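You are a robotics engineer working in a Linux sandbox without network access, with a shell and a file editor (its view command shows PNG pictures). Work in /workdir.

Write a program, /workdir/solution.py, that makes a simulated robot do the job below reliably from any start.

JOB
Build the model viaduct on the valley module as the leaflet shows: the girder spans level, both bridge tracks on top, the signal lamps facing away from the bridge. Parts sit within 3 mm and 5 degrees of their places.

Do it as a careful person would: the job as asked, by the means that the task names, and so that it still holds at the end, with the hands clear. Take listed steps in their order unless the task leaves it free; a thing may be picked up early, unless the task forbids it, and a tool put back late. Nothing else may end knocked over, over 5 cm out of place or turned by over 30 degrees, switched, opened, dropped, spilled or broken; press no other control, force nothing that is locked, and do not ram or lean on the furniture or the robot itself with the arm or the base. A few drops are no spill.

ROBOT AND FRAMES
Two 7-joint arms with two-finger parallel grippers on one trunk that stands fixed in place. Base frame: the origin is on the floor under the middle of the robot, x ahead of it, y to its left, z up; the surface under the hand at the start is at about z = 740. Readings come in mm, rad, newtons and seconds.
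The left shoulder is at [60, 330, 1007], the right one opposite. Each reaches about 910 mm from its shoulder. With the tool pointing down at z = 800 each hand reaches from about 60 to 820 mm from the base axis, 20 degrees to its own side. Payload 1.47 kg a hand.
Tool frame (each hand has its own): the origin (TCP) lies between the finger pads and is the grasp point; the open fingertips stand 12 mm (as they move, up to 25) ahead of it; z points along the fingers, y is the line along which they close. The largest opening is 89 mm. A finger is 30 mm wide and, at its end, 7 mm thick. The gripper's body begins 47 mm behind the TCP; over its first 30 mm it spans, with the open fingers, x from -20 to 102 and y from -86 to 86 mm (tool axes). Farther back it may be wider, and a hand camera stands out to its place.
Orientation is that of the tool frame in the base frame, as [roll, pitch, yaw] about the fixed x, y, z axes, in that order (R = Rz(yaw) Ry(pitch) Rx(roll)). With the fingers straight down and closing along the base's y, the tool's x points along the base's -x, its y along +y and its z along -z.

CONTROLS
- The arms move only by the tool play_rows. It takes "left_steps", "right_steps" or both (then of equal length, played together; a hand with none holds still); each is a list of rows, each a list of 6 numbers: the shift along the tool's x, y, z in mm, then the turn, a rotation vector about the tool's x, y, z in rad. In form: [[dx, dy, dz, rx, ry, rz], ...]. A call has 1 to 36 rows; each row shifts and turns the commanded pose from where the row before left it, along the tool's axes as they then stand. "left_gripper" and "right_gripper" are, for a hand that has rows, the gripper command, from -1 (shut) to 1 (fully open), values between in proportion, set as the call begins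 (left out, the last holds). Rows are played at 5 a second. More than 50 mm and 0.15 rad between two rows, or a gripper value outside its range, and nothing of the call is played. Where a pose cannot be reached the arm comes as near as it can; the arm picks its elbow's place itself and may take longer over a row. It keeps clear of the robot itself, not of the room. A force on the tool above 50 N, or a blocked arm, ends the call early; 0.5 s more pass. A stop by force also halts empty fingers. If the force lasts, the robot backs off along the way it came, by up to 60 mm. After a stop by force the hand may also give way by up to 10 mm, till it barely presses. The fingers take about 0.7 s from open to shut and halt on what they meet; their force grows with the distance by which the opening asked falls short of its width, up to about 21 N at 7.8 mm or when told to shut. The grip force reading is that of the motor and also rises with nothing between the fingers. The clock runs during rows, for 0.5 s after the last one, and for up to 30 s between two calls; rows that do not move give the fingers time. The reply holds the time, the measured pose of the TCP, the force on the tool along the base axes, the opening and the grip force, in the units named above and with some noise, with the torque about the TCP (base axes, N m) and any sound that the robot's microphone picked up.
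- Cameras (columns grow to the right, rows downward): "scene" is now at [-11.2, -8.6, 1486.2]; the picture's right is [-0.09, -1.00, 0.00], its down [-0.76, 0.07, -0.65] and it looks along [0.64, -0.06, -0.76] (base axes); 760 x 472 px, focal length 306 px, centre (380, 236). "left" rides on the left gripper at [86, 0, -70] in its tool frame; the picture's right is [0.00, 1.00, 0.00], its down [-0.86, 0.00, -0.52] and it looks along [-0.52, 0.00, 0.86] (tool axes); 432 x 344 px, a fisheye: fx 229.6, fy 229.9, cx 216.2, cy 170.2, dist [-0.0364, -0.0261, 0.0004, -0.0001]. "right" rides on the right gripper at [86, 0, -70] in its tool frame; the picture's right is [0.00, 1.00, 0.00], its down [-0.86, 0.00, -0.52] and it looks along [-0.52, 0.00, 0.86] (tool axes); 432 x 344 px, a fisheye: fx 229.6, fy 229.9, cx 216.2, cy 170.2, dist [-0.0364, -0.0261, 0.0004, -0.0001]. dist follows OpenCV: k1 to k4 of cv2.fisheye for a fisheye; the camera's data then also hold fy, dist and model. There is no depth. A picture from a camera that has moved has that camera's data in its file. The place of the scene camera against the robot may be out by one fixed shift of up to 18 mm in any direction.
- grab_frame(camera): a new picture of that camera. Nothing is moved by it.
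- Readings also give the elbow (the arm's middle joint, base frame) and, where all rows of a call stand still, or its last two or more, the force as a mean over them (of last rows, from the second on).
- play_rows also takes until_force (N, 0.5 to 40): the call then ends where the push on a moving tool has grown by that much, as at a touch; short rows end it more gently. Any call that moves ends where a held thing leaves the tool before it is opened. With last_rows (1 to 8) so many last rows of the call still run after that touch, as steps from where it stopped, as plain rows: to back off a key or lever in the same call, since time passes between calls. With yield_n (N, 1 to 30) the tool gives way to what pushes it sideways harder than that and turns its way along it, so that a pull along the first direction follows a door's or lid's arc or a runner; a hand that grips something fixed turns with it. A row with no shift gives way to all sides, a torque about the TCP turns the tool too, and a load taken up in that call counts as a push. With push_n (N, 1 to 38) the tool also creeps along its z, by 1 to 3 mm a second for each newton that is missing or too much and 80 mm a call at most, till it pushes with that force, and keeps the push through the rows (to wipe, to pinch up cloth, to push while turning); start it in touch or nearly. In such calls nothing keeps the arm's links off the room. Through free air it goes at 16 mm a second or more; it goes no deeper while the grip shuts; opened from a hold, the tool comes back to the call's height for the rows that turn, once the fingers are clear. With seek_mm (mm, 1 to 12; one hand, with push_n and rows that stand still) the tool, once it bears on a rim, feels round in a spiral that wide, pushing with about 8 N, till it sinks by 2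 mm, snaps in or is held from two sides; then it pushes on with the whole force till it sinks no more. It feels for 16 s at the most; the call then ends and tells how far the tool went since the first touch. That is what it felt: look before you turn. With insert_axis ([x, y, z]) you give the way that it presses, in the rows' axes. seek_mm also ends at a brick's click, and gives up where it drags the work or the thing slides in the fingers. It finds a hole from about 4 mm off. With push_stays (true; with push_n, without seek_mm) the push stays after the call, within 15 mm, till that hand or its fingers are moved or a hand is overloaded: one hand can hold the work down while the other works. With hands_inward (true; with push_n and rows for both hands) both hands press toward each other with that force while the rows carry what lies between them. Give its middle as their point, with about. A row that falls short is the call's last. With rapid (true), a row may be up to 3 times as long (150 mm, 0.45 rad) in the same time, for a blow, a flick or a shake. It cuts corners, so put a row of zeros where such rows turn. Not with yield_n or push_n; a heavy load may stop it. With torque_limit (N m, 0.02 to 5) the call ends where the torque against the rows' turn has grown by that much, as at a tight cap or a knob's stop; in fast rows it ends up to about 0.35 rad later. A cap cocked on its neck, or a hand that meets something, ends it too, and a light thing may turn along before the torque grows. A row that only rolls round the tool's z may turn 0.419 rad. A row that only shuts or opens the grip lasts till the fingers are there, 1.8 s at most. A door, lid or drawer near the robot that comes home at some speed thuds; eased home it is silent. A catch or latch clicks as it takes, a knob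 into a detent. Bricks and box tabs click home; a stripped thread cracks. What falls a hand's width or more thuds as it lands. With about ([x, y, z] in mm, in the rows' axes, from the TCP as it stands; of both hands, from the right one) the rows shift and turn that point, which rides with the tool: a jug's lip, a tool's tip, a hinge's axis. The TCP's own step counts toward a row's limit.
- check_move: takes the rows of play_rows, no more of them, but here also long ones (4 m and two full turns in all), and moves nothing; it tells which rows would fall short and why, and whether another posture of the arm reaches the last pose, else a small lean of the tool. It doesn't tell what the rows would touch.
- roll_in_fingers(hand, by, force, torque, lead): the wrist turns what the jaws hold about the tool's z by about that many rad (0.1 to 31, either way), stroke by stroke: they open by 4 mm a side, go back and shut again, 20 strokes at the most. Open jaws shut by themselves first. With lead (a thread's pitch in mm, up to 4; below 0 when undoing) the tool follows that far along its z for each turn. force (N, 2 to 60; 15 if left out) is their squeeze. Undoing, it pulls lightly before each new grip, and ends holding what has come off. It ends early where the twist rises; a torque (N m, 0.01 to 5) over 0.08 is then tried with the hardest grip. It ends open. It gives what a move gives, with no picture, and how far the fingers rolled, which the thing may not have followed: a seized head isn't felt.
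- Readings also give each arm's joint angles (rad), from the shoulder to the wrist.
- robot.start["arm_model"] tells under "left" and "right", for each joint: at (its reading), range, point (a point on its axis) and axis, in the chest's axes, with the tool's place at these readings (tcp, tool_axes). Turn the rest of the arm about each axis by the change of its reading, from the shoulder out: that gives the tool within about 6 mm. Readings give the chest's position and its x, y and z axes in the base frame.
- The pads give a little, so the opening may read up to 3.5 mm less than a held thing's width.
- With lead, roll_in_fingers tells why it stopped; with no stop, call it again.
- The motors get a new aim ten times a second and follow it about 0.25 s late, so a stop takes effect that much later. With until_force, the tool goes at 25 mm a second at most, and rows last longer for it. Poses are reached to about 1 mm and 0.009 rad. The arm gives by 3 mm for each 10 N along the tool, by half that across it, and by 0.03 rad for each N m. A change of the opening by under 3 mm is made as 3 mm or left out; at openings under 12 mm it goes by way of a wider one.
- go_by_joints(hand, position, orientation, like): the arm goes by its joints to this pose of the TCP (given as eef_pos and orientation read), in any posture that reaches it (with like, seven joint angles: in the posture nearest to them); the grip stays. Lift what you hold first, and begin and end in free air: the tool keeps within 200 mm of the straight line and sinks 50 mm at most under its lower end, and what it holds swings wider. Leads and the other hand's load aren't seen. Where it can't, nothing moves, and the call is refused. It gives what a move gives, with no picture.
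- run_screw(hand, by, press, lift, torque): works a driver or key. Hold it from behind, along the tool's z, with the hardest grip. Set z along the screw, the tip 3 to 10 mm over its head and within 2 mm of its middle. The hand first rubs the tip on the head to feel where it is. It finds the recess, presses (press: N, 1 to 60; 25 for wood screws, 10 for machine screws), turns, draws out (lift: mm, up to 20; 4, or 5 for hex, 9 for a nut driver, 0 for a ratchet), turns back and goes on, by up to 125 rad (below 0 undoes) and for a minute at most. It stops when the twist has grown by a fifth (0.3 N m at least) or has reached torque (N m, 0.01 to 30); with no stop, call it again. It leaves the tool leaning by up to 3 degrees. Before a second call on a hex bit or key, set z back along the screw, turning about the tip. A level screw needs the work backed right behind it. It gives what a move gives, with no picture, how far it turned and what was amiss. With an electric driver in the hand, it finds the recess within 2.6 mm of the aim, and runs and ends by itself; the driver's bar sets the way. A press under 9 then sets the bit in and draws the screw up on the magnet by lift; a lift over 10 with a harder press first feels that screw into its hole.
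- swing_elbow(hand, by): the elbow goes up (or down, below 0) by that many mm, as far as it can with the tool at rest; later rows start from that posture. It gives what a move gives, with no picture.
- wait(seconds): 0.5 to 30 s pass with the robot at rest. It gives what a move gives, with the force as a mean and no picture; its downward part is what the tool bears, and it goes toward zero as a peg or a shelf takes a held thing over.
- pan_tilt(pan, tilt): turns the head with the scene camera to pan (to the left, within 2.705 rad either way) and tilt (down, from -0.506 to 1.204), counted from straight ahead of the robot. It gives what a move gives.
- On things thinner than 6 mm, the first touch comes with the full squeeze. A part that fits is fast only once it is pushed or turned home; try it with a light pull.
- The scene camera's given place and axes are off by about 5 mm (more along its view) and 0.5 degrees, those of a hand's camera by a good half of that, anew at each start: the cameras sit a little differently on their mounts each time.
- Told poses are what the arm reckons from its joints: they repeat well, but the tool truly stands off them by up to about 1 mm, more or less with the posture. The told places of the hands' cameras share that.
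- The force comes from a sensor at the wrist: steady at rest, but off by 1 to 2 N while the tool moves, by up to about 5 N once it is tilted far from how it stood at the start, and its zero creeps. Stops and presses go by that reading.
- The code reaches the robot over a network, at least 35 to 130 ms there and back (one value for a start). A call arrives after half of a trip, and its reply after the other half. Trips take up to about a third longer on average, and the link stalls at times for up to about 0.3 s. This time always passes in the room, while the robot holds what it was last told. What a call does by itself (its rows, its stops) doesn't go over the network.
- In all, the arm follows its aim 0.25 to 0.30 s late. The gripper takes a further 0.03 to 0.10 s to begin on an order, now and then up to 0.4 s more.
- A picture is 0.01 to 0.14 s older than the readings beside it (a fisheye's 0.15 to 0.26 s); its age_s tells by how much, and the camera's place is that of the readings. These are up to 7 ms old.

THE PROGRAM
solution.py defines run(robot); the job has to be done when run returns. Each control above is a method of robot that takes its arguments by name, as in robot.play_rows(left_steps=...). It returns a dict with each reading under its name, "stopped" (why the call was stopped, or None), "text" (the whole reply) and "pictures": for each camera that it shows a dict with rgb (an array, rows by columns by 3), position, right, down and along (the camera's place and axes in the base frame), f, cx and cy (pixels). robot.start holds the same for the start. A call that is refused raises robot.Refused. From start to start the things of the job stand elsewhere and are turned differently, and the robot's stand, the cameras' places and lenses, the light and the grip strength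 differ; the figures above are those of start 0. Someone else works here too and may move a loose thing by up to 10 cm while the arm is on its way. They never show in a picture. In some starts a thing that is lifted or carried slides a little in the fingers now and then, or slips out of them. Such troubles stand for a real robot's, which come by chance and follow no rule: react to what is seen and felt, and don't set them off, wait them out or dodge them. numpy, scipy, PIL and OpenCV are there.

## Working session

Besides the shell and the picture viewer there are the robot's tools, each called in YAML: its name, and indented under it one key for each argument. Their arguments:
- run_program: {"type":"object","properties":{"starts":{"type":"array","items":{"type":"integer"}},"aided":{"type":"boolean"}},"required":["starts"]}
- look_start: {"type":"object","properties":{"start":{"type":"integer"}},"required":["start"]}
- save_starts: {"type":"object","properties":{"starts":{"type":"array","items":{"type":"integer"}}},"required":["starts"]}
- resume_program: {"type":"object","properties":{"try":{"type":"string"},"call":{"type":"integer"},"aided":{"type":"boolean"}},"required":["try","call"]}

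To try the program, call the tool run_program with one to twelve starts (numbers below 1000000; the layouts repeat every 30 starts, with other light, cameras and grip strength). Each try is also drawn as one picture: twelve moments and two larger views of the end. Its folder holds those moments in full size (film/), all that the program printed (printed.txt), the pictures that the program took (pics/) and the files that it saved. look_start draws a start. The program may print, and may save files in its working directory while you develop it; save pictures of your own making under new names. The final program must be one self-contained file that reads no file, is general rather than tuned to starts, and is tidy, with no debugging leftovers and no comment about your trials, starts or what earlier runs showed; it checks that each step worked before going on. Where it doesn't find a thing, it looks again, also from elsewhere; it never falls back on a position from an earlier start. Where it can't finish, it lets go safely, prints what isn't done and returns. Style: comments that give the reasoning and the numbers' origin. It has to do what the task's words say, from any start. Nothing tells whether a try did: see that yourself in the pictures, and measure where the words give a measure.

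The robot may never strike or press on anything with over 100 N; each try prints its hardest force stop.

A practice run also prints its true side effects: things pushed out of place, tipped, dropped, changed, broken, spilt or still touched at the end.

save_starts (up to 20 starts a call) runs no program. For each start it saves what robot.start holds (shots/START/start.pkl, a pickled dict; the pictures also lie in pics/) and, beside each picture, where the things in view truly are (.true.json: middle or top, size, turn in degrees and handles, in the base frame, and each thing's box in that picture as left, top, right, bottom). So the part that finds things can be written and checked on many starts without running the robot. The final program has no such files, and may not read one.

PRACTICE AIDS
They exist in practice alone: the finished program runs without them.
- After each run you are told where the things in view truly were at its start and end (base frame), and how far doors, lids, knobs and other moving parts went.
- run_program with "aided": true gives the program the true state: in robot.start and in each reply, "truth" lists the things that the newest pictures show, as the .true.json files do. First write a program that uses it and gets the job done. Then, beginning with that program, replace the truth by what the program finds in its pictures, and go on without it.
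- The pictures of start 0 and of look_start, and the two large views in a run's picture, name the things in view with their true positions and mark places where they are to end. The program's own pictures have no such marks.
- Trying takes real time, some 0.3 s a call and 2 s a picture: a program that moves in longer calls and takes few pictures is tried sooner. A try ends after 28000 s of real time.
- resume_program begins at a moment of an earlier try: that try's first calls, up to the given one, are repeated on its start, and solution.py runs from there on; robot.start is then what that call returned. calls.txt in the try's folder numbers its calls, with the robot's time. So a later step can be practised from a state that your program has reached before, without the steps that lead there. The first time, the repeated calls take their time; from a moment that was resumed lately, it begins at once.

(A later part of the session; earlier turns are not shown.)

View /workdir/v/a.png

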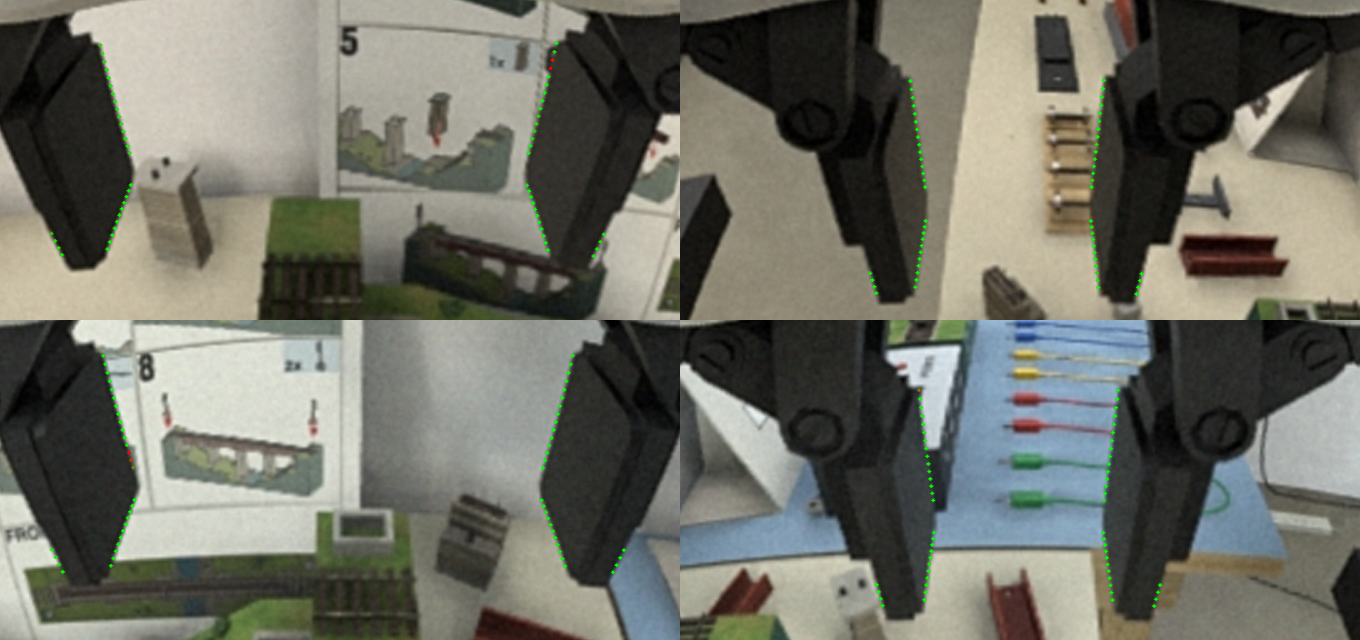

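```bash
cd /workdir; ls; ls src runs; cat src/a_geom.py
```

```text
ba.py
ba0.pkl
cal0.pkl
dims.py
dims_fing.py
dims_mod.py
dims_parts.py
kin.py
lib0.py
me.py
pics
runs
shots
solution.py
src
start0
stats.py
tr.py
v
vz.py
runs:
002_start1
004_start0
005_start0
006_start0
007_start0

src:
a_geom.py
c_view.py
import itertools

import cv2
import numpy as np
from scipy.spatial.transform import Rotation


# ---------------------------------------------------------------- rigid poses (4 x 4, mm)

def pose(shift=(0, 0, 0), turn=(0, 0, 0)):
    """A pose from a shift and a rotation vector."""
    T = np.eye(4)
    T[:3, :3] = cv2.Rodrigues(np.array(turn, float))[0]
    T[:3, 3] = shift
    return T


def turn_x(degrees):
    return pose(turn=(np.radians(degrees), 0, 0))


def turn_y(degrees):
    return pose(turn=(0, np.radians(degrees), 0))


def turn_z(degrees):
    return pose(turn=(0, 0, np.radians(degrees)))


def inv(T):
    out = np.eye(4)
    out[:3, :3] = T[:3, :3].T
    out[:3, 3] = -T[:3, :3].T @ T[:3, 3]
    return out


def apply(T, points):
    return np.asarray(points) @ T[:3, :3].T + T[:3, 3]


def shifted(T, shift):
    """T moved along the base's axes."""
    return pose(shift) @ T


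def nudged(T, twist):
    """T moved by a shift and a rotation vector along its own axes."""
    return T @ pose(twist[:3], twist[3:6])


def turn_of(T):
    return Rotation.from_matrix(T[:3, :3]).as_rotvec()


def gap(A, B):
    """How far two poses are apart, in mm and degrees."""
    D = inv(A) @ B
    return np.linalg.norm(D[:3, 3]), np.degrees(np.linalg.norm(turn_of(D)))


def unit(v):
    return v / np.linalg.norm(v, axis=-1, keepdims=True)


# ---------------------------------------------------------------- shapes made of convex blocks

FACES = ((0, 1, 3, 2), (4, 5, 7, 6), (0, 1, 5, 4), (2, 3, 7, 6), (0, 2, 6, 4), (1, 3, 7, 5))


def block(x, y, z, top_x=None, top_y=None):
    """The eight corners of a box, or of a tapered one if its top has other limits."""
    x, y = [(-a, a) if np.isscalar(a) else a for a in (x, y)]
    top_x, top_y = [low if a is None else (-a, a) if np.isscalar(a) else a for a, low in ((top_x, x), (top_y, y))]
    return np.array([((x, top_x)[k][i], (y, top_y)[k][j], z[k]) for i, j, k in itertools.product((0, 1), repeat=3)], float)


def ring(x, y, z):
    """The four sides of a level rectangle."""
    c = block(x, y, (z, z))[[0, 2, 6, 4]]
    return list(zip(c, np.roll(c, 1, axis=0)))


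def spread(length, spacing):
    """Evenly spread fractions of a length, clear of its ends."""
    n = max(1, round(length / spacing))
    return (np.arange(n) + 0.5) / n


class Solid:
    """A union of convex blocks, for telling what it hides and how near things come to it."""

    def __init__(self, blocks):
        self.blocks = np.array(blocks, float)
        faces = self.blocks[:, FACES]
        normals = unit(np.cross(faces[:, :, 2] - faces[:, :, 0], faces[:, :, 3] - faces[:, :, 1]))
        outward = faces.mean(2) - self.blocks.mean(1)[:, None]
        self.normals = normals * np.sign((normals * outward).sum(-1))[..., None]
        self.offsets = (self.normals * faces.mean(2)).sum(-1)

    def heights(self, points):
        """How far points lie outside each face of each block: faces by blocks by points."""
        flat = self.normals.transpose(1, 0, 2).reshape(-1, 3) @ np.transpose(points) - self.offsets.T.reshape(-1, 1)
        return flat.reshape(6, len(self.blocks), -1)

    def distance(self, points):
        """Distance from the surface, below 0 inside; off a corner it errs on the near side."""
        return self.heights(points).max(0).min(0)

    def hides(self, eye, points, grow):
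        """Whether the lines from the eye to the points pass through the solid grown by so many mm."""
        start, end = self.heights([eye]) - grow, self.heights(points) - grow
        with np.errstate(divide='ignore', invalid='ignore'):
            cross = start / (start - end)
        enter = np.where(start > 0, np.where(end < 0, cross, 2), 0).max(0)
        leave = np.where((start <= 0) & (end > 0), cross, 1).min(0)
        return (enter < leave).any(0)

    def skin(self, spacing):
        """Points on the open surface, with their normals, the areas they stand for and their blocks."""
        rows = []
        for b, corners in enumerate(self.blocks):
            for face, normal in zip(corners[FACES, :], self.normals[b]):
                a, c = np.linalg.norm(face[1] - face[0]), np.linalg.norm(face[3] - face[0])
                s, t = [g.reshape(-1, 1) for g in np.meshgrid(spread(a, spacing), spread(c, spacing))]
                points = (face[0] * (1 - s) + face[1] * s) * (1 - t) + (face[3] * (1 - s) + face[2] * s) * t
                rows.append(np.c_[points, np.tile([*normal, a * c / len(s), b], (len(s), 1))])
        rows = np.concatenate(rows)
        rows = rows[self.distance(rows[:, :3] + 0.3 * rows[:, 3:6]) > 0.1]
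        return rows[:, :3], rows[:, 3:6], rows[:, 6], rows[:, 7].astype(int)

    def cloud(self, spacing):
        """Points on the faces, edges and corners, for testing clearance."""
        points = [self.skin(spacing)[0], self.blocks.reshape(-1, 3)]
        for corners in self.blocks:
            for i, j, _, _ in EDGES:
                points.append(corners[i] + np.outer(spread(np.linalg.norm(corners[j] - corners[i]), spacing),
                                                    corners[j] - corners[i]))
        points = np.concatenate(points)
        return points[self.distance(points) > -0.2]


# Each edge of a block: its two corners and the two faces that meet there.
EDGES = [(*sorted(set(FACES[a]) & set(FACES[b])), a, b)
         for a, b in itertools.combinations(range(6), 2) if set(FACES[a]) & set(FACES[b])]


class Shape(Solid):
    """A solid with short pieces of the edges that a camera can make out on it.

    Of the blocks listed in `sharp` every open edge counts, of those in `outlined` only what is an
    outline from the eye (dark or thin things show no inner edges); `lines` are further edges.
    """

    def __init__(self, blocks, sharp=(), outlined=(), lines=(), spacing=4.0):
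        super().__init__(blocks)
        rows = []

        def add(a, b, first, second, outline):
            length = np.linalg.norm(b - a)
            for s in spread(length, spacing):
                rows.append([*(a + s * (b - a)), *((b - a) / length * min(length, spacing)), *first, *second, outline])

        for b in (*sharp, *outlined):
            for i, j, first, second in EDGES:
                add(self.blocks[b, i], self.blocks[b, j], self.normals[b, first], self.normals[b, second], b in outlined)
        if rows:
            # An edge against which another block lies, on either of its faces, is not open.
            r = np.array(rows)
            across = 0.3 * (r[:, 6:9] - r[:, 9:12])
            rows = list(r[(self.distance(r[:, :3] + across) > 0) & (self.distance(r[:, :3] - across) > 0)])
        for a, b in lines:
            add(np.array(a, float), np.array(b, float), (0, 0, 0), (0, 0, 0), False)
        rows = np.array(rows)
        self.points, self.pieces = rows[:, :3], rows[:, 3:6]
        self.sides, self.outline_only = rows[:, 6:12].reshape(-1, 2, 3), rows[:, 12] > 0

    def facing(self, eye):
        """Which pieces of edge the shape itself lets an eye see."""
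        toward = (self.sides * (eye - self.points)[:, None]).sum(-1)
        seen = (toward.max(1) >= 0) & (~self.outline_only | (toward.min(1) < 0))
        return seen & ~self.hides(eye, self.points, -0.25)
```

```bash
cd /workdir; cat src/c_view.py; cat kin.py; cat lib0.py
```

```text
# ---------------------------------------------------------------- pictures and edge fitting

class View:
    """One picture with its camera's lens and place."""

    def __init__(self, picture):
        self.rgb = picture['rgb'].astype(np.float32)
        self.focal = np.array([picture['f'], picture.get('fy', picture['f'])])
        self.centre = np.array([picture['cx'], picture['cy']])
        self.dist = picture.get('dist') if picture.get('model') == 'fisheye' else None
        axes = np.transpose([picture['right'], picture['down'], picture['along']])
        self.told = pose(picture['position'], Rotation.from_matrix(axes).as_rotvec())
        self.place = self.told
        self.in_front = []      # the robot's own solids with their poses
        smooth = cv2.GaussianBlur(self.rgb, (0, 0), 0.6)
        self.slopes = [cv2.Scharr(smooth, -1, dx, 1 - dx) / 32 for dx in (1, 0)]
        # Most of a picture is plain, so the lower slopes in its middle tell its grain.
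        self.grain = max(0.5, np.percentile(np.linalg.norm(self.slopes[0][40:-60, 90:-90], axis=2), 30))

    def pixels(self, points):
        """Where points given in the camera's axes lie in the picture."""
        side, depth = points[..., :2], points[..., 2:]
        if self.dist is None:
            return self.centre + self.focal * side / np.maximum(depth, 1.0)
        radius = np.hypot(side[..., :1], side[..., 1:]) + 1e-9
        angle = np.arctan2(radius, depth)
        bent = np.minimum(angle, 1.2) ** 2
        k = self.dist
        return self.centre + self.focal * side * (angle / radius * (1 + bent * (k[0] + bent * (k[1] + bent * (k[2] + bent * k[3])))))

    def project(self, points):
        return self.pixels(apply(inv(self.place), points))

    def covers(self, pixels, margin=4):
        """Whether pixels lie in the picture; a fisheye's goes black 222 px from its centre."""
        inside = ((pixels > margin) & (pixels < np.array(self.rgb.shape[1::-1]) - 1 - margin)).all(-1)
        if self.dist is not None:
            inside &= np.linalg.norm(pixels - self.centre, axis=-1) < 212 - margin
        return inside

    def sees(self, points, others=()):
        """Whether points lie in the picture with none of the robot or the other solids before them."""
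        seen = self.covers(self.project(points))
        for (solid, where), grow in [(s, 1.5) for s in self.in_front] + [(s, -0.25) for s in others]:
            if seen.any():
                back = inv(where)
                seen[seen] = ~solid.hides(apply(back, self.place[:3, 3]), apply(back, points[seen]), grow)
        return seen


def sample(image, pixels):
    """Reads an image between its pixels."""
    flat = np.asarray(pixels, np.float32).reshape(-1, 2)
    grid = np.resize(flat, (-(-len(flat) // 512), 512, 2))     # remap takes rows of under 32767
    values = cv2.remap(image, grid, None, cv2.INTER_LINEAR, borderMode=cv2.BORDER_REPLICATE)
    return values.reshape(-1, *image.shape[2:])[:len(flat)].reshape(*np.shape(pixels)[:-1], *image.shape[2:])


class Sighting:
    """The edges of one shape in one picture. `relative` turns fit parameters into its pose in the camera's axes."""

    def __init__(self, view, shape, where, relative, others=(), keep=None):
        self.view, self.relative = view, relative
        seen = shape.facing(apply(inv(where), view.place[:3, 3]))
        if keep is not None:
            seen &= keep
        seen[seen] = view.sees(apply(where, shape.points[seen]), others)
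        self.points, self.pieces = shape.points[seen], shape.pieces[seen]

    def pixels(self, x, points=None):
        return self.view.pixels(apply(self.relative(x), self.points if points is None else points))

    def contrast(self, x, steps):
        """The change of colour across each piece at steps along its normal, in units of the grain."""
        at = self.pixels(x)
        along = self.pixels(x, self.points + self.pieces / 2) - self.pixels(x, self.points - self.pieces / 2)
        normal = unit(along[:, ::-1] * (1, -1) + 1e-9)
        grid = (at[:, None, None] + normal[:, None, None] * steps[:, None, None]
                + along[:, None, None] * np.array([-1 / 3, 0, 1 / 3])[:, None])
        across = sum(sample(self.view.slopes[i], grid).mean(2) * normal[:, i, None, None] for i in (0, 1))
        return at, normal, np.linalg.norm(across, axis=-1) / self.view.grain

    def match(self, x, reach):
        """For each piece the likeliest edge within reach: its normal, its line's offset and a weight."""
        steps = np.arange(-reach - 0.5, reach + 0.75, 0.5)
        at, normal, strength = self.contrast(x, steps)
        before, middle, after = strength[:, :-2], strength[:, 1:-1], strength[:, 2:]
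        peaks = np.sqrt(middle) * ((middle >= before) & (middle > after))
        best = np.argmax(peaks * np.exp(-(steps[1:-1] / reach) ** 2), axis=1)
        pick = np.arange(len(at)), best
        offset = steps[1:-1][best] + 0.25 * (before - after)[pick] / np.minimum((before - 2 * middle + after)[pick], -1e-6)
        power = peaks[pick] ** 8
        # Grain alone gives peaks of about 1.5, so the weight is a half at 3.
        return normal, (at * normal).sum(1) + np.clip(offset, -reach, reach), power / (power + 3.0 ** 4)

    def support(self, x):
        """For each piece how well an edge in the picture bears it out, from 0 to 1."""
        if not len(self.points):
            return np.zeros(0)
        normal, line, weight = self.match(x, 1.5)
        return weight * np.exp(-((self.pixels(x) * normal).sum(1) - line) ** 2 / 1.5)


def fit(sightings, doubt, reaches, start=None):
    """Finds the parameters that lay the shapes' edges on the pictures' edges.

    Each parameter is expected within its `doubt` of zero. Edges are sought within each of the
    `reaches` (px) in turn. Returns the parameters, their standard errors and the mean support.
    """
    doubt = np.array(doubt, float)
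    x = np.zeros(len(doubt)) if start is None else np.array(start, float)
    sightings = [s for s in sightings if len(s.points)]
    if not sightings:
        return x, doubt, 0.0
    for reach in reaches:
        matches = [s.match(x, reach) for s in sightings]
        weight = np.concatenate([m[2] for m in matches])

        def misses(at):
            return np.concatenate([(s.pixels(at) * m[0]).sum(1) - m[1] for s, m in zip(sightings, matches)])

        miss = misses(x)
        slope = np.transpose([(misses(x + d) - miss) / 1e-3 for d in np.diag(doubt * 1e-3)])
        step = np.zeros(len(x))
        for _ in range(4):
            # Neighbouring pieces err alike, so each counts as good to 0.7 px though it reads finer.
            w = weight / (1 + ((miss + slope @ step) / (0.4 * reach)) ** 2) ** 2 / 0.7 ** 2
            normal = slope.T @ (slope * w[:, None]) + np.eye(len(x))
            step = -np.linalg.solve(normal, slope.T @ (w * miss) + x / doubt)
        x = x + step * doubt
    support = np.concatenate([s.support(x) for s in sightings]).mean()
    return x, np.sqrt(np.diag(np.linalg.inv(normal))) * doubt, support
import numpy as np
from scipy.spatial.transform import Rotation as Rot
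def rotv(v): return Rot.from_rotvec(v).as_matrix()
class Kin:
    def __init__(s, start, hand):
        m = start['arm_model'][hand]
        C = np.array(start['chest axes']).T; c = np.array(start['chest position'])
        s.q0 = np.array(m['at']); s.lim = np.array(m['range'])
        s.pt = np.array(m['point']) @ C.T + c; s.ax = np.array(m['axis']) @ C.T
        s.ax /= np.linalg.norm(s.ax, axis=1)[:, None]
        s.tcp = C @ m['tcp'] + c; s.R = Rot.from_matrix(C @ np.array(m['tool_axes']).T).as_matrix()
    def fk(s, q):
        R = np.eye(3); t = np.zeros(3); P = []; A = []
        Rs = rotv(s.ax * (q - s.q0)[:, None])
        for i in range(7):
            P.append(R @ s.pt[i] + t); A.append(R @ s.ax[i])
            t = t + R @ (s.pt[i] - Rs[i] @ s.pt[i]); R = R @ Rs[i]
        return R @ s.tcp + t, R @ s.R, np.array(P), np.array(A)
    def ik(s, p, R, q, j3=0.0):
        q = np.array(q, float); q[2] = j3; free = [0, 1, 3, 4, 5, 6]
        for it in range(60):
            t, Q, P, A = s.fk(q)
            e = np.r_[(p - t) / 300, Rot.from_matrix(R @ Q.T).as_rotvec()]
            if np.abs(e).max() < 1e-4: return q
            J = np.r_[np.cross(A, t - P).T / 300, A.T][:, free]
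            d = np.linalg.solve(J.T @ J + 1e-4 * np.eye(6), J.T @ e)
            q[free] += d * min(1, 0.4 / np.abs(d).max())
        return None
import numpy as np, pickle
from scipy.spatial.transform import Rotation as Rot
DOWN = np.diag([-1.0, 1.0, -1.0])
def Rz(a): return Rot.from_euler('z', a, degrees=True).as_matrix()
def Ry(a): return Rot.from_euler('y', a, degrees=True).as_matrix()
def Rx(a): return Rot.from_euler('x', a, degrees=True).as_matrix()
class B:
    def __init__(s, robot):
        s.r = robot; s.last = robot.start; s.log = []
    def pose(s, h):
        return np.array(s.last[h+'_eef_pos'], float), Rot.from_euler('xyz', s.last[h+'_orientation']).as_matrix()
    def rows(s, h, p1, R1, step=45, turn=0.14):
        p0, R0 = s.pose(h)
        rv = Rot.from_matrix(R0.T @ R1).as_rotvec()
        n = int(max(1, np.ceil(np.linalg.norm(p1-p0)/step), np.ceil(np.linalg.norm(rv)/turn)))
        out = []
        for i in range(n):
            Ri = R0 @ Rot.from_rotvec(rv*i/n).as_matrix()
            out.append([*(Ri.T @ (p1-p0)/n), *(rv/n)])
        return [[float(x) for x in r] for r in out]
    def move(s, h, p, R, grip=None, step=45, **k):
        rows = s.rows(h, np.array(p, float), R, step)
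        if grip is not None: k[h+'_gripper'] = grip
        for i in range(0, len(rows), 36):
            s.last = s.r.play_rows(**{h+'_steps': rows[i:i+36]}, **k)
        q, Q = s.pose(h)
        if s.last['stopped'] or np.linalg.norm(q-p)>3: print('move', h, np.round(p, 1), 'err', np.round(q-p, 1), np.round(Rot.from_matrix(Q@R.T).as_rotvec(), 3), s.last['stopped'], s.last[h+'_joint angles'])
        return s.last
    def shot(s, cam, tag=''):
        r = s.r.grab_frame(camera=cam)
        s.log.append((tag, cam, r, s.last))
        return r
    def save(s, name='log.pkl'):
        pickle.dump(s.log, open(name, 'wb'))
def rotv(v): return Rot.from_rotvec(v).as_matrix()
class Kin:
    def __init__(s, start, hand):
        m = start['arm_model'][hand]
        C = np.array(start['chest axes']).T; c = np.array(start['chest position'])
        s.q0 = np.array(m['at']); s.lim = np.array(m['range'])
        s.pt = np.array(m['point']) @ C.T + c; s.ax = np.array(m['axis']) @ C.T
        s.ax /= np.linalg.norm(s.ax, axis=1)[:, None]
        s.tcp = C @ m['tcp'] + c; s.R = Rot.from_matrix(C @ np.array(m['tool_axes']).T).as_matrix()
    def fk(s, q):
        R = np.eye(3); t = np.zeros(3); P = []; A = []
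        Rs = rotv(s.ax * (q - s.q0)[:, None])
        for i in range(7):
            P.append(R @ s.pt[i] + t); A.append(R @ s.ax[i])
            t = t + R @ (s.pt[i] - Rs[i] @ s.pt[i]); R = R @ Rs[i]
        return R @ s.tcp + t, R @ s.R, np.array(P), np.array(A)
    def ik(s, p, R, q, j3=0.0):
        q = np.array(q, float); q[2] = j3; free = [0, 1, 3, 4, 5, 6]
        for it in range(60):
            t, Q, P, A = s.fk(q)
            e = np.r_[(p - t) / 300, Rot.from_matrix(R @ Q.T).as_rotvec()]
            if np.abs(e).max() < 1e-4: return q
            J = np.r_[np.cross(A, t - P).T / 300, A.T][:, free]
            d = np.linalg.solve(J.T @ J + 1e-4 * np.eye(6), J.T @ e)
            q[free] += d * min(1, 0.4 / np.abs(d).max())
        return None
CAM = np.array([86., 0, -70]); AL = np.array([-0.5166, 0, 0.8562])
class B2(B):
    def __init__(s, robot):
        super().__init__(robot); s.K = {h: Kin(robot.start, h) for h in ('left', 'right')}
    def solve(s, h, p, R):
        for j3 in (0, -0.4, 0.4, -0.8, .8):
            q = s.K[h].ik(np.array(p, float), R, [0.5, 0.2, 0, 1.9, 0, 1.3, 0.3], j3)
            if q is None: continue
            q[6] = (q[6] + np.pi) % (2*np.pi) - np.pi
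            if np.all(q > s.K[h].lim[:, 0] + 0.05) and np.all(q < s.K[h].lim[:, 1] - 0.05): return q
    def go(s, h, p, R):
        q = s.solve(h, p, R)
        if q is None: print('no ik', h, np.round(p)); return False
        t0 = s.last['clock']
        try: s.last = s.r.go_by_joints(hand=h, position=[float(x) for x in p], orientation=Rot.from_matrix(R).as_euler('xyz').tolist(), like=q.tolist())
        except s.r.Refused as e: print('refused', h, np.round(p), e); return False
        a, Q = s.pose(h)
        if s.last['stopped']: print('go', h, np.round(p), s.last['stopped'])
        return True
    def snap(s, cam, tag):
        s.last = s.r.wait(seconds=0.5); s.shot(cam, tag)
    def grip(s, h, w, n=4):
        s.last = s.r.play_rows(**{h+'_steps': [[0]*6]*n, h+'_gripper': w/44.5-1})
```

```bash
cd /workdir; cat dims.py; echo ------; cat dims_mod.py; echo -----; cat dims_parts.py; echo -----; cat dims_fing.py; echo ----; cat tr.py vz.py
```

```text
# offline: refine dimensions with the edge fitter
import pickle
exec(open('src/a_geom.py').read()); exec(open('src/c_view.py').read())
import vz
def tool_of(r,h): return pose(r[h+'_eef_pos'],Rotation.from_euler('xyz',r[h+'_orientation']).as_rotvec())
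def rough_hand(w):
    b=[block((-22,22),60,(-150,-45))]
    for s in (1,-1): b+= [block(17,sorted((s*w/2,s*(w/2+13))),(-40,25)),block(17,sorted((s*w/2,s*(w/2+42))),(-70,-22))]
    return Solid(b)
def mkview(l):
    v=View(l[2]['pictures'][l[1]]); v.hand=l[1]; v.tool=tool_of(l[3],l[1]); v.in_front=[(rough_hand(l[3][l[1]+'_width']),v.tool)]; v.l=l
    return v
def draw(v,sights,x,s=3):
    im=cv2.resize(v.rgb.astype(np.uint8),None,fx=s,fy=s,interpolation=cv2.INTER_CUBIC)
    for g in sights:
        if g.view is v and len(g.points):
            for p,q in zip(g.pixels(x),g.support(x)): cv2.circle(im,tuple(((p+.5)*s*16).astype(int)),20,(int(255*(1-q)),int(255*q),255*0),-1,cv2.LINE_AA,4)
    return im[::-1,::-1]
class DimSight(Sighting):
    def __init__(s,view,mk,d0,sl,where,rel,others=()):
        sh=mk(d0); seen=sh.facing(apply(inv(where),view.place[:3,3])); seen[seen]=view.sees(apply(where,sh.points[seen]),others)
        s.view=view; s.relative=rel; s.points=sh.points[seen]; s.pieces=sh.pieces[seen]; s.D=mk.D[:,seen]; s.sl=sl
    def pixels(s,x,points=None):
        P=(s.points if points is None else points)+np.tensordot(x[s.sl],s.D,1)
        return s.view.pixels(apply(s.relative(x),P))
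def prep(mk,d0):
    base=mk(d0); D=[]
    for k in d0:
        d=dict(d0); d[k]+=1e-4; D.append((mk(d).points-base.points)/1e-4)
    f=lambda d: base
    f.D=np.array(D); return f
------
exec(open('dims.py').read())
def module(d):
    prof=[(d['L'],d['bank']),(d['wall'],d['bank']),(d['wall'],d['fa']),(d['k1'],d['fa']),(d['k2'],d['fs']),(d['k3'],d['fs']),(d['k4'],d['ft']),(-14,d['ft']),(-20,d['riv']),(-52,d['riv']),(-d['k3'],d['fm']),(-d['k2'],d['fm']),(-d['k1'],d['fa']),(-d['wall'],d['fa']),(-d['wall'],d['bank']),(-d['L'],d['bank'])]
    W=d['W']; B=[];E=[]
    for (y0,z0),(y1,z1) in zip(prof,prof[1:]):
        if y0!=y1:
            b=block(W,(y1,y0),(0,z0)); b[[1,5],2]=z1; B.append(b)
        E+=[((s*W,y0,z0),(s*W,y1,z1)) for s in (-1,1)]
    E+=[((-W,s*d[k],d['bank']),(W,s*d[k],d['bank'])) for s in (1,-1) for k in ('L','wall')]
    E+=[((a*W,s*d['L'],0),(a*W,s*d['L'],d['bank'])) for s in (1,-1) for a in (1,-1)]
    E+=ring(W,d['L'],d['z0'])
    S=[(0,d['ya'],d['fa'],0),(0,d['yp'],d['fs'],0),(0,0,d['ft'],0),(0,-d['yp'],d['fm'],0),(0,-d['ya'],d['fa'],0),(-d['sx'],d['sy'],d['bank'],1),(d['sx'],-d['sy'],d['bank'],1)]
    for x,y,z,k in S:
        ox,oy,ix,iy,h,hi=[d[n+str(k)] for n in ('ox','oy','ix','iy','h','hi')]
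        E+=ring((x-ox,x+ox),(y-oy,y+oy),z+h)+ring((x-ox,x+ox),(y-oy,y+oy),z+d['foot'])+ring((x-ix,x+ix),(y-iy,y+iy),z+hi)
        for s in (1,-1):
            B+=[block(sorted((x+s*ix,x+s*ox)),(y-oy,y+oy),(z,z+hi)),block((x-ox,x+ox),sorted((y+s*iy,y+s*oy)),(z,z+hi))]
    return Shape(B,lines=E,spacing=4.03)
d0=dict(L=228,bank=126,wall=190,fa=71,fs=45,ft=13,fm=29,riv=8,k1=158,k2=106,k3=70,k4=18,W=50,z0=0,ya=176,yp=88,sx=33,sy=208.5,ox0=23.5,oy0=14.5,ix0=19.5,iy0=10.5,h0=11,hi0=9,ox1=9.8,oy1=11.8,ix1=6.5,iy1=8.5,h1=10,hi1=8,foot=0)
L=[l for l in pickle.load(open('runs/006_start0/log.pkl','rb')) if l[0].startswith('mod')]
V=[mkview(l) for l in L]
x0=pickle.load(open('ba0.pkl','rb'))[0][:12].copy()
for i in (0,6): x0[i:i+3]+=3*np.array([0,-.5166,.8562])
M=pose((647,-40,740)); n=len(d0)
for rnd in range(2):
    mk=prep(module,d0); S=[]
    for i,v in enumerate(V):
        h=6*(v.hand=='right'); v.place=nudged(v.told,x0[h:h+6])
        def rel(x,v=v,h=h,i=i): return inv(nudged(v.told,x0[h:h+6]+x[h:h+6]+x[18+n+6*i:][:6]))@nudged(M,x[12:18])
        S.append(DimSight(v,mk,d0,slice(18,18+n),M,rel))
    doubt=[2,2,2,.003,.003,.003]*2+[2,2,.001,1e-5,1e-5,.005]+[2 if k not in('z0','L','W','ya','yp') else .01 for k in d0]+[.3,.3,.3,.001,.001,.001]*len(V)
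    x,sd,sup=fit(S,doubt,[2.5,1.5,1.5] if rnd==0 else [1.5,1.5])
    d0={k:d0[k]+x[18+i] for i,k in enumerate(d0)}; x0=x0+x[:12]; M=nudged(M,x[12:18])
    print(sup,np.round(x0,4),np.round(M[:3,3],2),turn_of(M)); print({k:round(float(v),2) for k,v in d0.items()})
pickle.dump(x0,open('cal0.pkl','wb'))
vz.save('a',vz.tile([draw(V[i],S,x,2)[40:,60:-60] for i in (1,3,10,24)],2))
-----
exec(open('dims.py').read())
x0=pickle.load(open('cal0.pkl','rb'))
L=pickle.load(open('runs/007_start0/log.pkl','rb'))
def pier(d):
    B=[block(d['fx'],d['fy'],(0,10.1)),block(d['fx'],d['fy'],(10.1,d['c0']),d['tx'],d['ty']),block(d['cx'],d['cy'],(d['c0'],d['c1']))]
    B+=[block((s*d['px']-d['pr'],s*d['px']+d['pr']),d['pr'],(d['c1'],d['pt'])) for s in (1,-1)]
    return Shape(B,sharp=(0,1,2),outlined=(3,4),spacing=3.03)
def abut(d):
    B=[block(d['fx'],d['fy'],(0,d['f1'])),block(d['bx'],d['by'],(d['f1'],d['sh'])),block((d['w0'],d['bx']),d['by'],(d['sh'],d['top'])),block((-d['px']-d['pr'],-d['px']+d['pr']),d['pr'],(d['sh'],d['pt'])),block((d['s0'],d['s1']),d['sy'],(d['top'],d['st']))]
    return Shape(B,sharp=(0,1,2),outlined=(3,4),spacing=3.03)
def sig(d):
    B=[block(d['bx'],d['by'],(0,d['b1'])),block(d['m'],d['m'],(d['b1'],78.1)),block((d['h0'],d['h1']),d['hy'],(d['z0'],d['z1']))]
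    return Shape(B,sharp=(0,),outlined=(1,2),spacing=3.03)
def span(d):
    B=[block(d['L'],d['wi'],(0,d['fl'])),block(d['L'],(d['wi'],d['wo']),(0,d['H'])),block(d['L'],(-d['wo'],-d['wi']),(0,d['H']))]
    E=[]
    a=np.arange(9)*np.pi/4
    for s in (1,-1):
        P=np.c_[s*d['hx']+d['hr']*np.cos(a),d['hr']*np.sin(a),d['fl']+0*a]; E+=list(zip(P,P[1:]))
    return Shape(B,sharp=(0,1,2),lines=E,spacing=3.03)
def track(d):
    B=[block(d['L'],d['k'],(0,d['kh']))]+[block((d['x0']+i*d['p']-d['sw'],d['x0']+i*d['p']+d['sw']),d['sy'],(d['kh'],d['sh'])) for i in range(-13,14)]
    B+=[block(d['Lr'],(s*d['g']-d['r'],s*d['g']+d['r']),(d['sh'],d['H'])) for s in (1,-1)]
    return Shape(B,outlined=range(len(B)),spacing=3.03)
J=[('pier',pier,dict(fx=10,fy=19,tx=8,ty=16,c0=90,c1=95,cx=12,cy=19,px=6.5,pr=2,pt=99.5),(542,171,159),range(48,56),(57,58,59,60,61,62,63),('cy','cx')),
('abut',abut,dict(fx=10,fy=19,f1=10,bx=12,by=19,sh=36,w0=0.5,top=56,px=6.5,pr=2,pt=41,s0=1,s1=11,sy=15,st=58),(480,254,-146),range(12,20),(21,22,23,24,25,26,27),('by',)),
('sig',sig,dict(bx=8,by=6,b1=18,m=1.5,h0=2,h1=4,hy=7,z0=52,z1=78),(559,267,-159),range(30,38),(39,40,41,42,43,44,45),('hy',)),
('span',span,dict(L=43.5,wi=11,wo=14,H=20,fl=2.5,hx=37.5,hr=3),(556,61,-97),range(78,83),(84,85,86,87,88,89,90),('wo',)),
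('track',track,dict(L=88,k=10.3,kh=5,x0=0,p=6.5,sw=1.7,sy=15.4,sh=7,Lr=88,g=9,r=.6,H=9.5),(483,50,-90),range(66,71),(72,73,74),('x0',))]
import sys
ims=[]
for name,f,d0,(px,py,pa),tab,air,fixed in J:
    P=pose((px,py,740))@turn_z(pa); n=len(d0)
    V=[mkview(L[i]) for i in list(tab)+list(air)]; nt=len(tab)
    G=inv(V[nt-1].tool)@P
    off=np.zeros(6*len(V))
    for v in V: h=6*(v.hand=='right'); v.place=nudged(v.told,x0[h:h+6])
    for rnd in range(3):
        mk=prep(f,d0); S=[]
        for i,v in enumerate(V):
            if i<nt:
                W=P; rel=lambda x,v=v,i=i: inv(nudged(v.place,x[6+n+6*i:][:6]))@nudged(P,x[:6])
            else:
                T=tool_of(v.l[3],'left'); W=nudged(T@G,off[6*i:6*i+6]); w=v.l[3]['left_width']
                v.in_front=v.in_front[:1]+[(Solid([block(15,sorted((s*w/2,s*(w/2+11))),(-40,24)) for s in (1,-1)]),T)]
                rel=lambda x,v=v,i=i,W=W: inv(v.place)@nudged(W,x[6+n+6*i:][:6])
            S.append(DimSight(v,mk,d0,slice(6,6+n),W,rel))
        doubt=[1,1,.1,1e-5,1e-5,.02]+[1 if k not in fixed else .01 for k in d0]+[.3,.3,.3,.001,.001,.001]*nt+[1.5,1.5,1.5,.015,.015,.015]*(len(V)-nt)
        x,sd,sup=fit(S,doubt,[[6,4,3,2],[3,2,1.5],[1.5,1.5]][rnd] if name!='track' else [3,2,1.5])
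        if rnd>0 or 1: d0={k:d0[k]+x[6+i]*(rnd>0) for i,k in enumerate(d0)}
        off+=x[6+n:]
        if rnd==2:
            for i in (0,nt-1,nt+1):
                im=draw(V[i],S,x,2.0 if 0 else 2); c=(np.array([432,344])-S[i].pixels(x).mean(0))*2; c=np.clip(c,150,[714,538]).astype(int); ims.append(im[c[1]-150:c[1]+150,c[0]-150:c[0]+150])
        P=nudged(P,x[:6])
    print(name,round(sup,2),np.round(P[:3,3],2),{k:round(float(v),2) for k,v in d0.items()})
vz.save('a',vz.tile([ims[3*j+i] for i in range(3) for j in range(5)],5))
-----
exec(open('dims.py').read())
x0=pickle.load(open('cal0.pkl','rb'))
L=pickle.load(open('runs/006_start0/log.pkl','rb'))
def tip(w): return np.sqrt(55**2-(w/2-9)**2)-30
def mkf(w):
    def f(d):
        E=[];B=[]; t=tip(w)+d['t']
        for s in (1,-1):
            i,o=s*(w/2+d['i']),s*(w/2+d['o'])
            E+=[((-d['x'],i,t-36.1),(-d['x'],i,t-5)),((-11.1,i,t),(11,i,t)),((d['x2'],o,t-12.1),(d['x2'],o,t-4))]
            B.append(block(14,sorted((i*1.001,o*.999)),(t-40,t-1)))
        return Shape(B,lines=E,spacing=2.03)
    return f
ims=[]
for hand in ('left','right'):
  for sel in ('mod','fing 89','fing 55','fing 38'):
    V=[mkview(l) for l in L if l[1]==hand and l[0].startswith(sel)][:10]
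    d0=dict(t=0,i=0,o=6.5,x=15.5,x2=15.5)
    for rnd in range(2):
      S=[]
      for v in V:
        h=6*(v.hand=='right'); v.place=nudged(v.told,x0[h:h+6]); v.in_front=[]
        mk=prep(mkf(v.l[3][hand+'_width']),d0)
        S.append(DimSight(v,mk,d0,slice(6,11),v.tool,lambda x,v=v: inv(v.place)@nudged(v.tool,x[:6])))
      x,sd,sup=fit(S,[.001,1,.001,1e-6,1e-6,1e-6,1,.01,1,1,.001],[4,3,2,1.5])
      d0={k:d0[k]+x[6+i] for i,k in enumerate(d0)}
    print(hand,sel,round(sup,2),round(x[1],2),{k:round(float(v),2) for k,v in d0.items()},np.round(np.r_[(inv(V[0].tool)@V[0].told)[:3,3],turn_of(inv(V[0].tool)@V[0].told)],4))
    if sel in('mod','fing 38'): ims.append(draw(V[0],S,x,2.5)[60:380,200:-200])
vz.save('a',vz.tile(ims,2))
----
import json,pickle,numpy as np
def truth(s):
    T={}
    for c in ['scene','left','right']:
        for t in json.load(open(f'/workdir/shots/{s}/pics/000_{c}.true.json'))['things']:
            T[(t['name'],tuple(t['centre']))]=t
    return list(T.values())
import numpy as np, cv2, json, pickle, glob
def load(run, name):
    p = json.load(open(f'{run}/pics/{name}.json'))
    p = {k:(np.array(v) if isinstance(v,list) else v) for k,v in p.items()}
    p['rgb'] = cv2.imread(f'{run}/pics/{name}.png')[...,::-1].copy()
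    return p
def proj(p, X):
    X = np.asarray(X,float) - p['position']
    x,y,z = X@p['right'], X@p['down'], X@p['along']
    if p.get('model')=='fisheye':
        r = np.hypot(x,y)+1e-12; t = np.arctan2(r,z); k=p['dist']; t2=t*t
        d = t*(1+t2*(k[0]+t2*(k[1]+t2*(k[2]+t2*k[3]))))/r
        return np.stack([p['cx']+p['f']*x*d, p['cy']+p['fy']*y*d],-1)
    return np.stack([p['cx']+p['f']*x/z, p['cy']+p['f']*y/z],-1)
def ray(p, uv):
    uv=np.asarray(uv,float)
    x=(uv[...,0]-p['cx'])/p['f']; y=(uv[...,1]-p['cy'])/p.get('fy',p['f'])
    if p.get('model')=='fisheye':
        d=np.hypot(x,y)+1e-12; t=d.copy(); k=p['dist']
        for i in range(20):
            t2=t*t; t=d/(1+t2*(k[0]+t2*(k[1]+t2*(k[2]+t2*k[3]))))
        s=np.sin(t)/d; v=np.stack([x*s,y*s,np.cos(t)],-1)
    else: v=np.stack([x,y,np.ones_like(x)],-1)
    v=v@np.array([p['right'],p['down'],p['along']])
    return v/np.linalg.norm(v,axis=-1,keepdims=True)
def plane(p, o, u, v, w, h, s):
    a,b = np.meshgrid((np.arange(int(w*s))+.5)/s,(np.arange(int(h*s))+.5)/s)
    X = np.array(o,float)+a[...,None]*np.array(u)+b[...,None]*np.array(v)
    uv = proj(p,X).astype(np.float32)
    return cv2.remap(p['rgb'],uv[...,0],uv[...,1],cv2.INTER_CUBIC)
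def save(n, a): cv2.imwrite('/workdir/v/'+n+'.png', np.ascontiguousarray(a[...,::-1]))
def big(p, s=3, box=None):
    a=p['rgb']
    if p.get('model')=='fisheye': a=a[::-1,::-1]
    if box: a=a[box[1]:box[3],box[0]:box[2]]
    return cv2.resize(a,None,fx=s,fy=s,interpolation=cv2.INTER_CUBIC)
def tile(ims, n):
    h=max(i.shape[0] for i in ims); w=max(i.shape[1] for i in ims)
    out=np.zeros((h*((len(ims)+n-1)//n),w*n,3),np.uint8)
    for k,i in enumerate(ims): out[k//n*h:k//n*h+i.shape[0],k%n*w:k%n*w+i.shape[1]]=i
    return out
```

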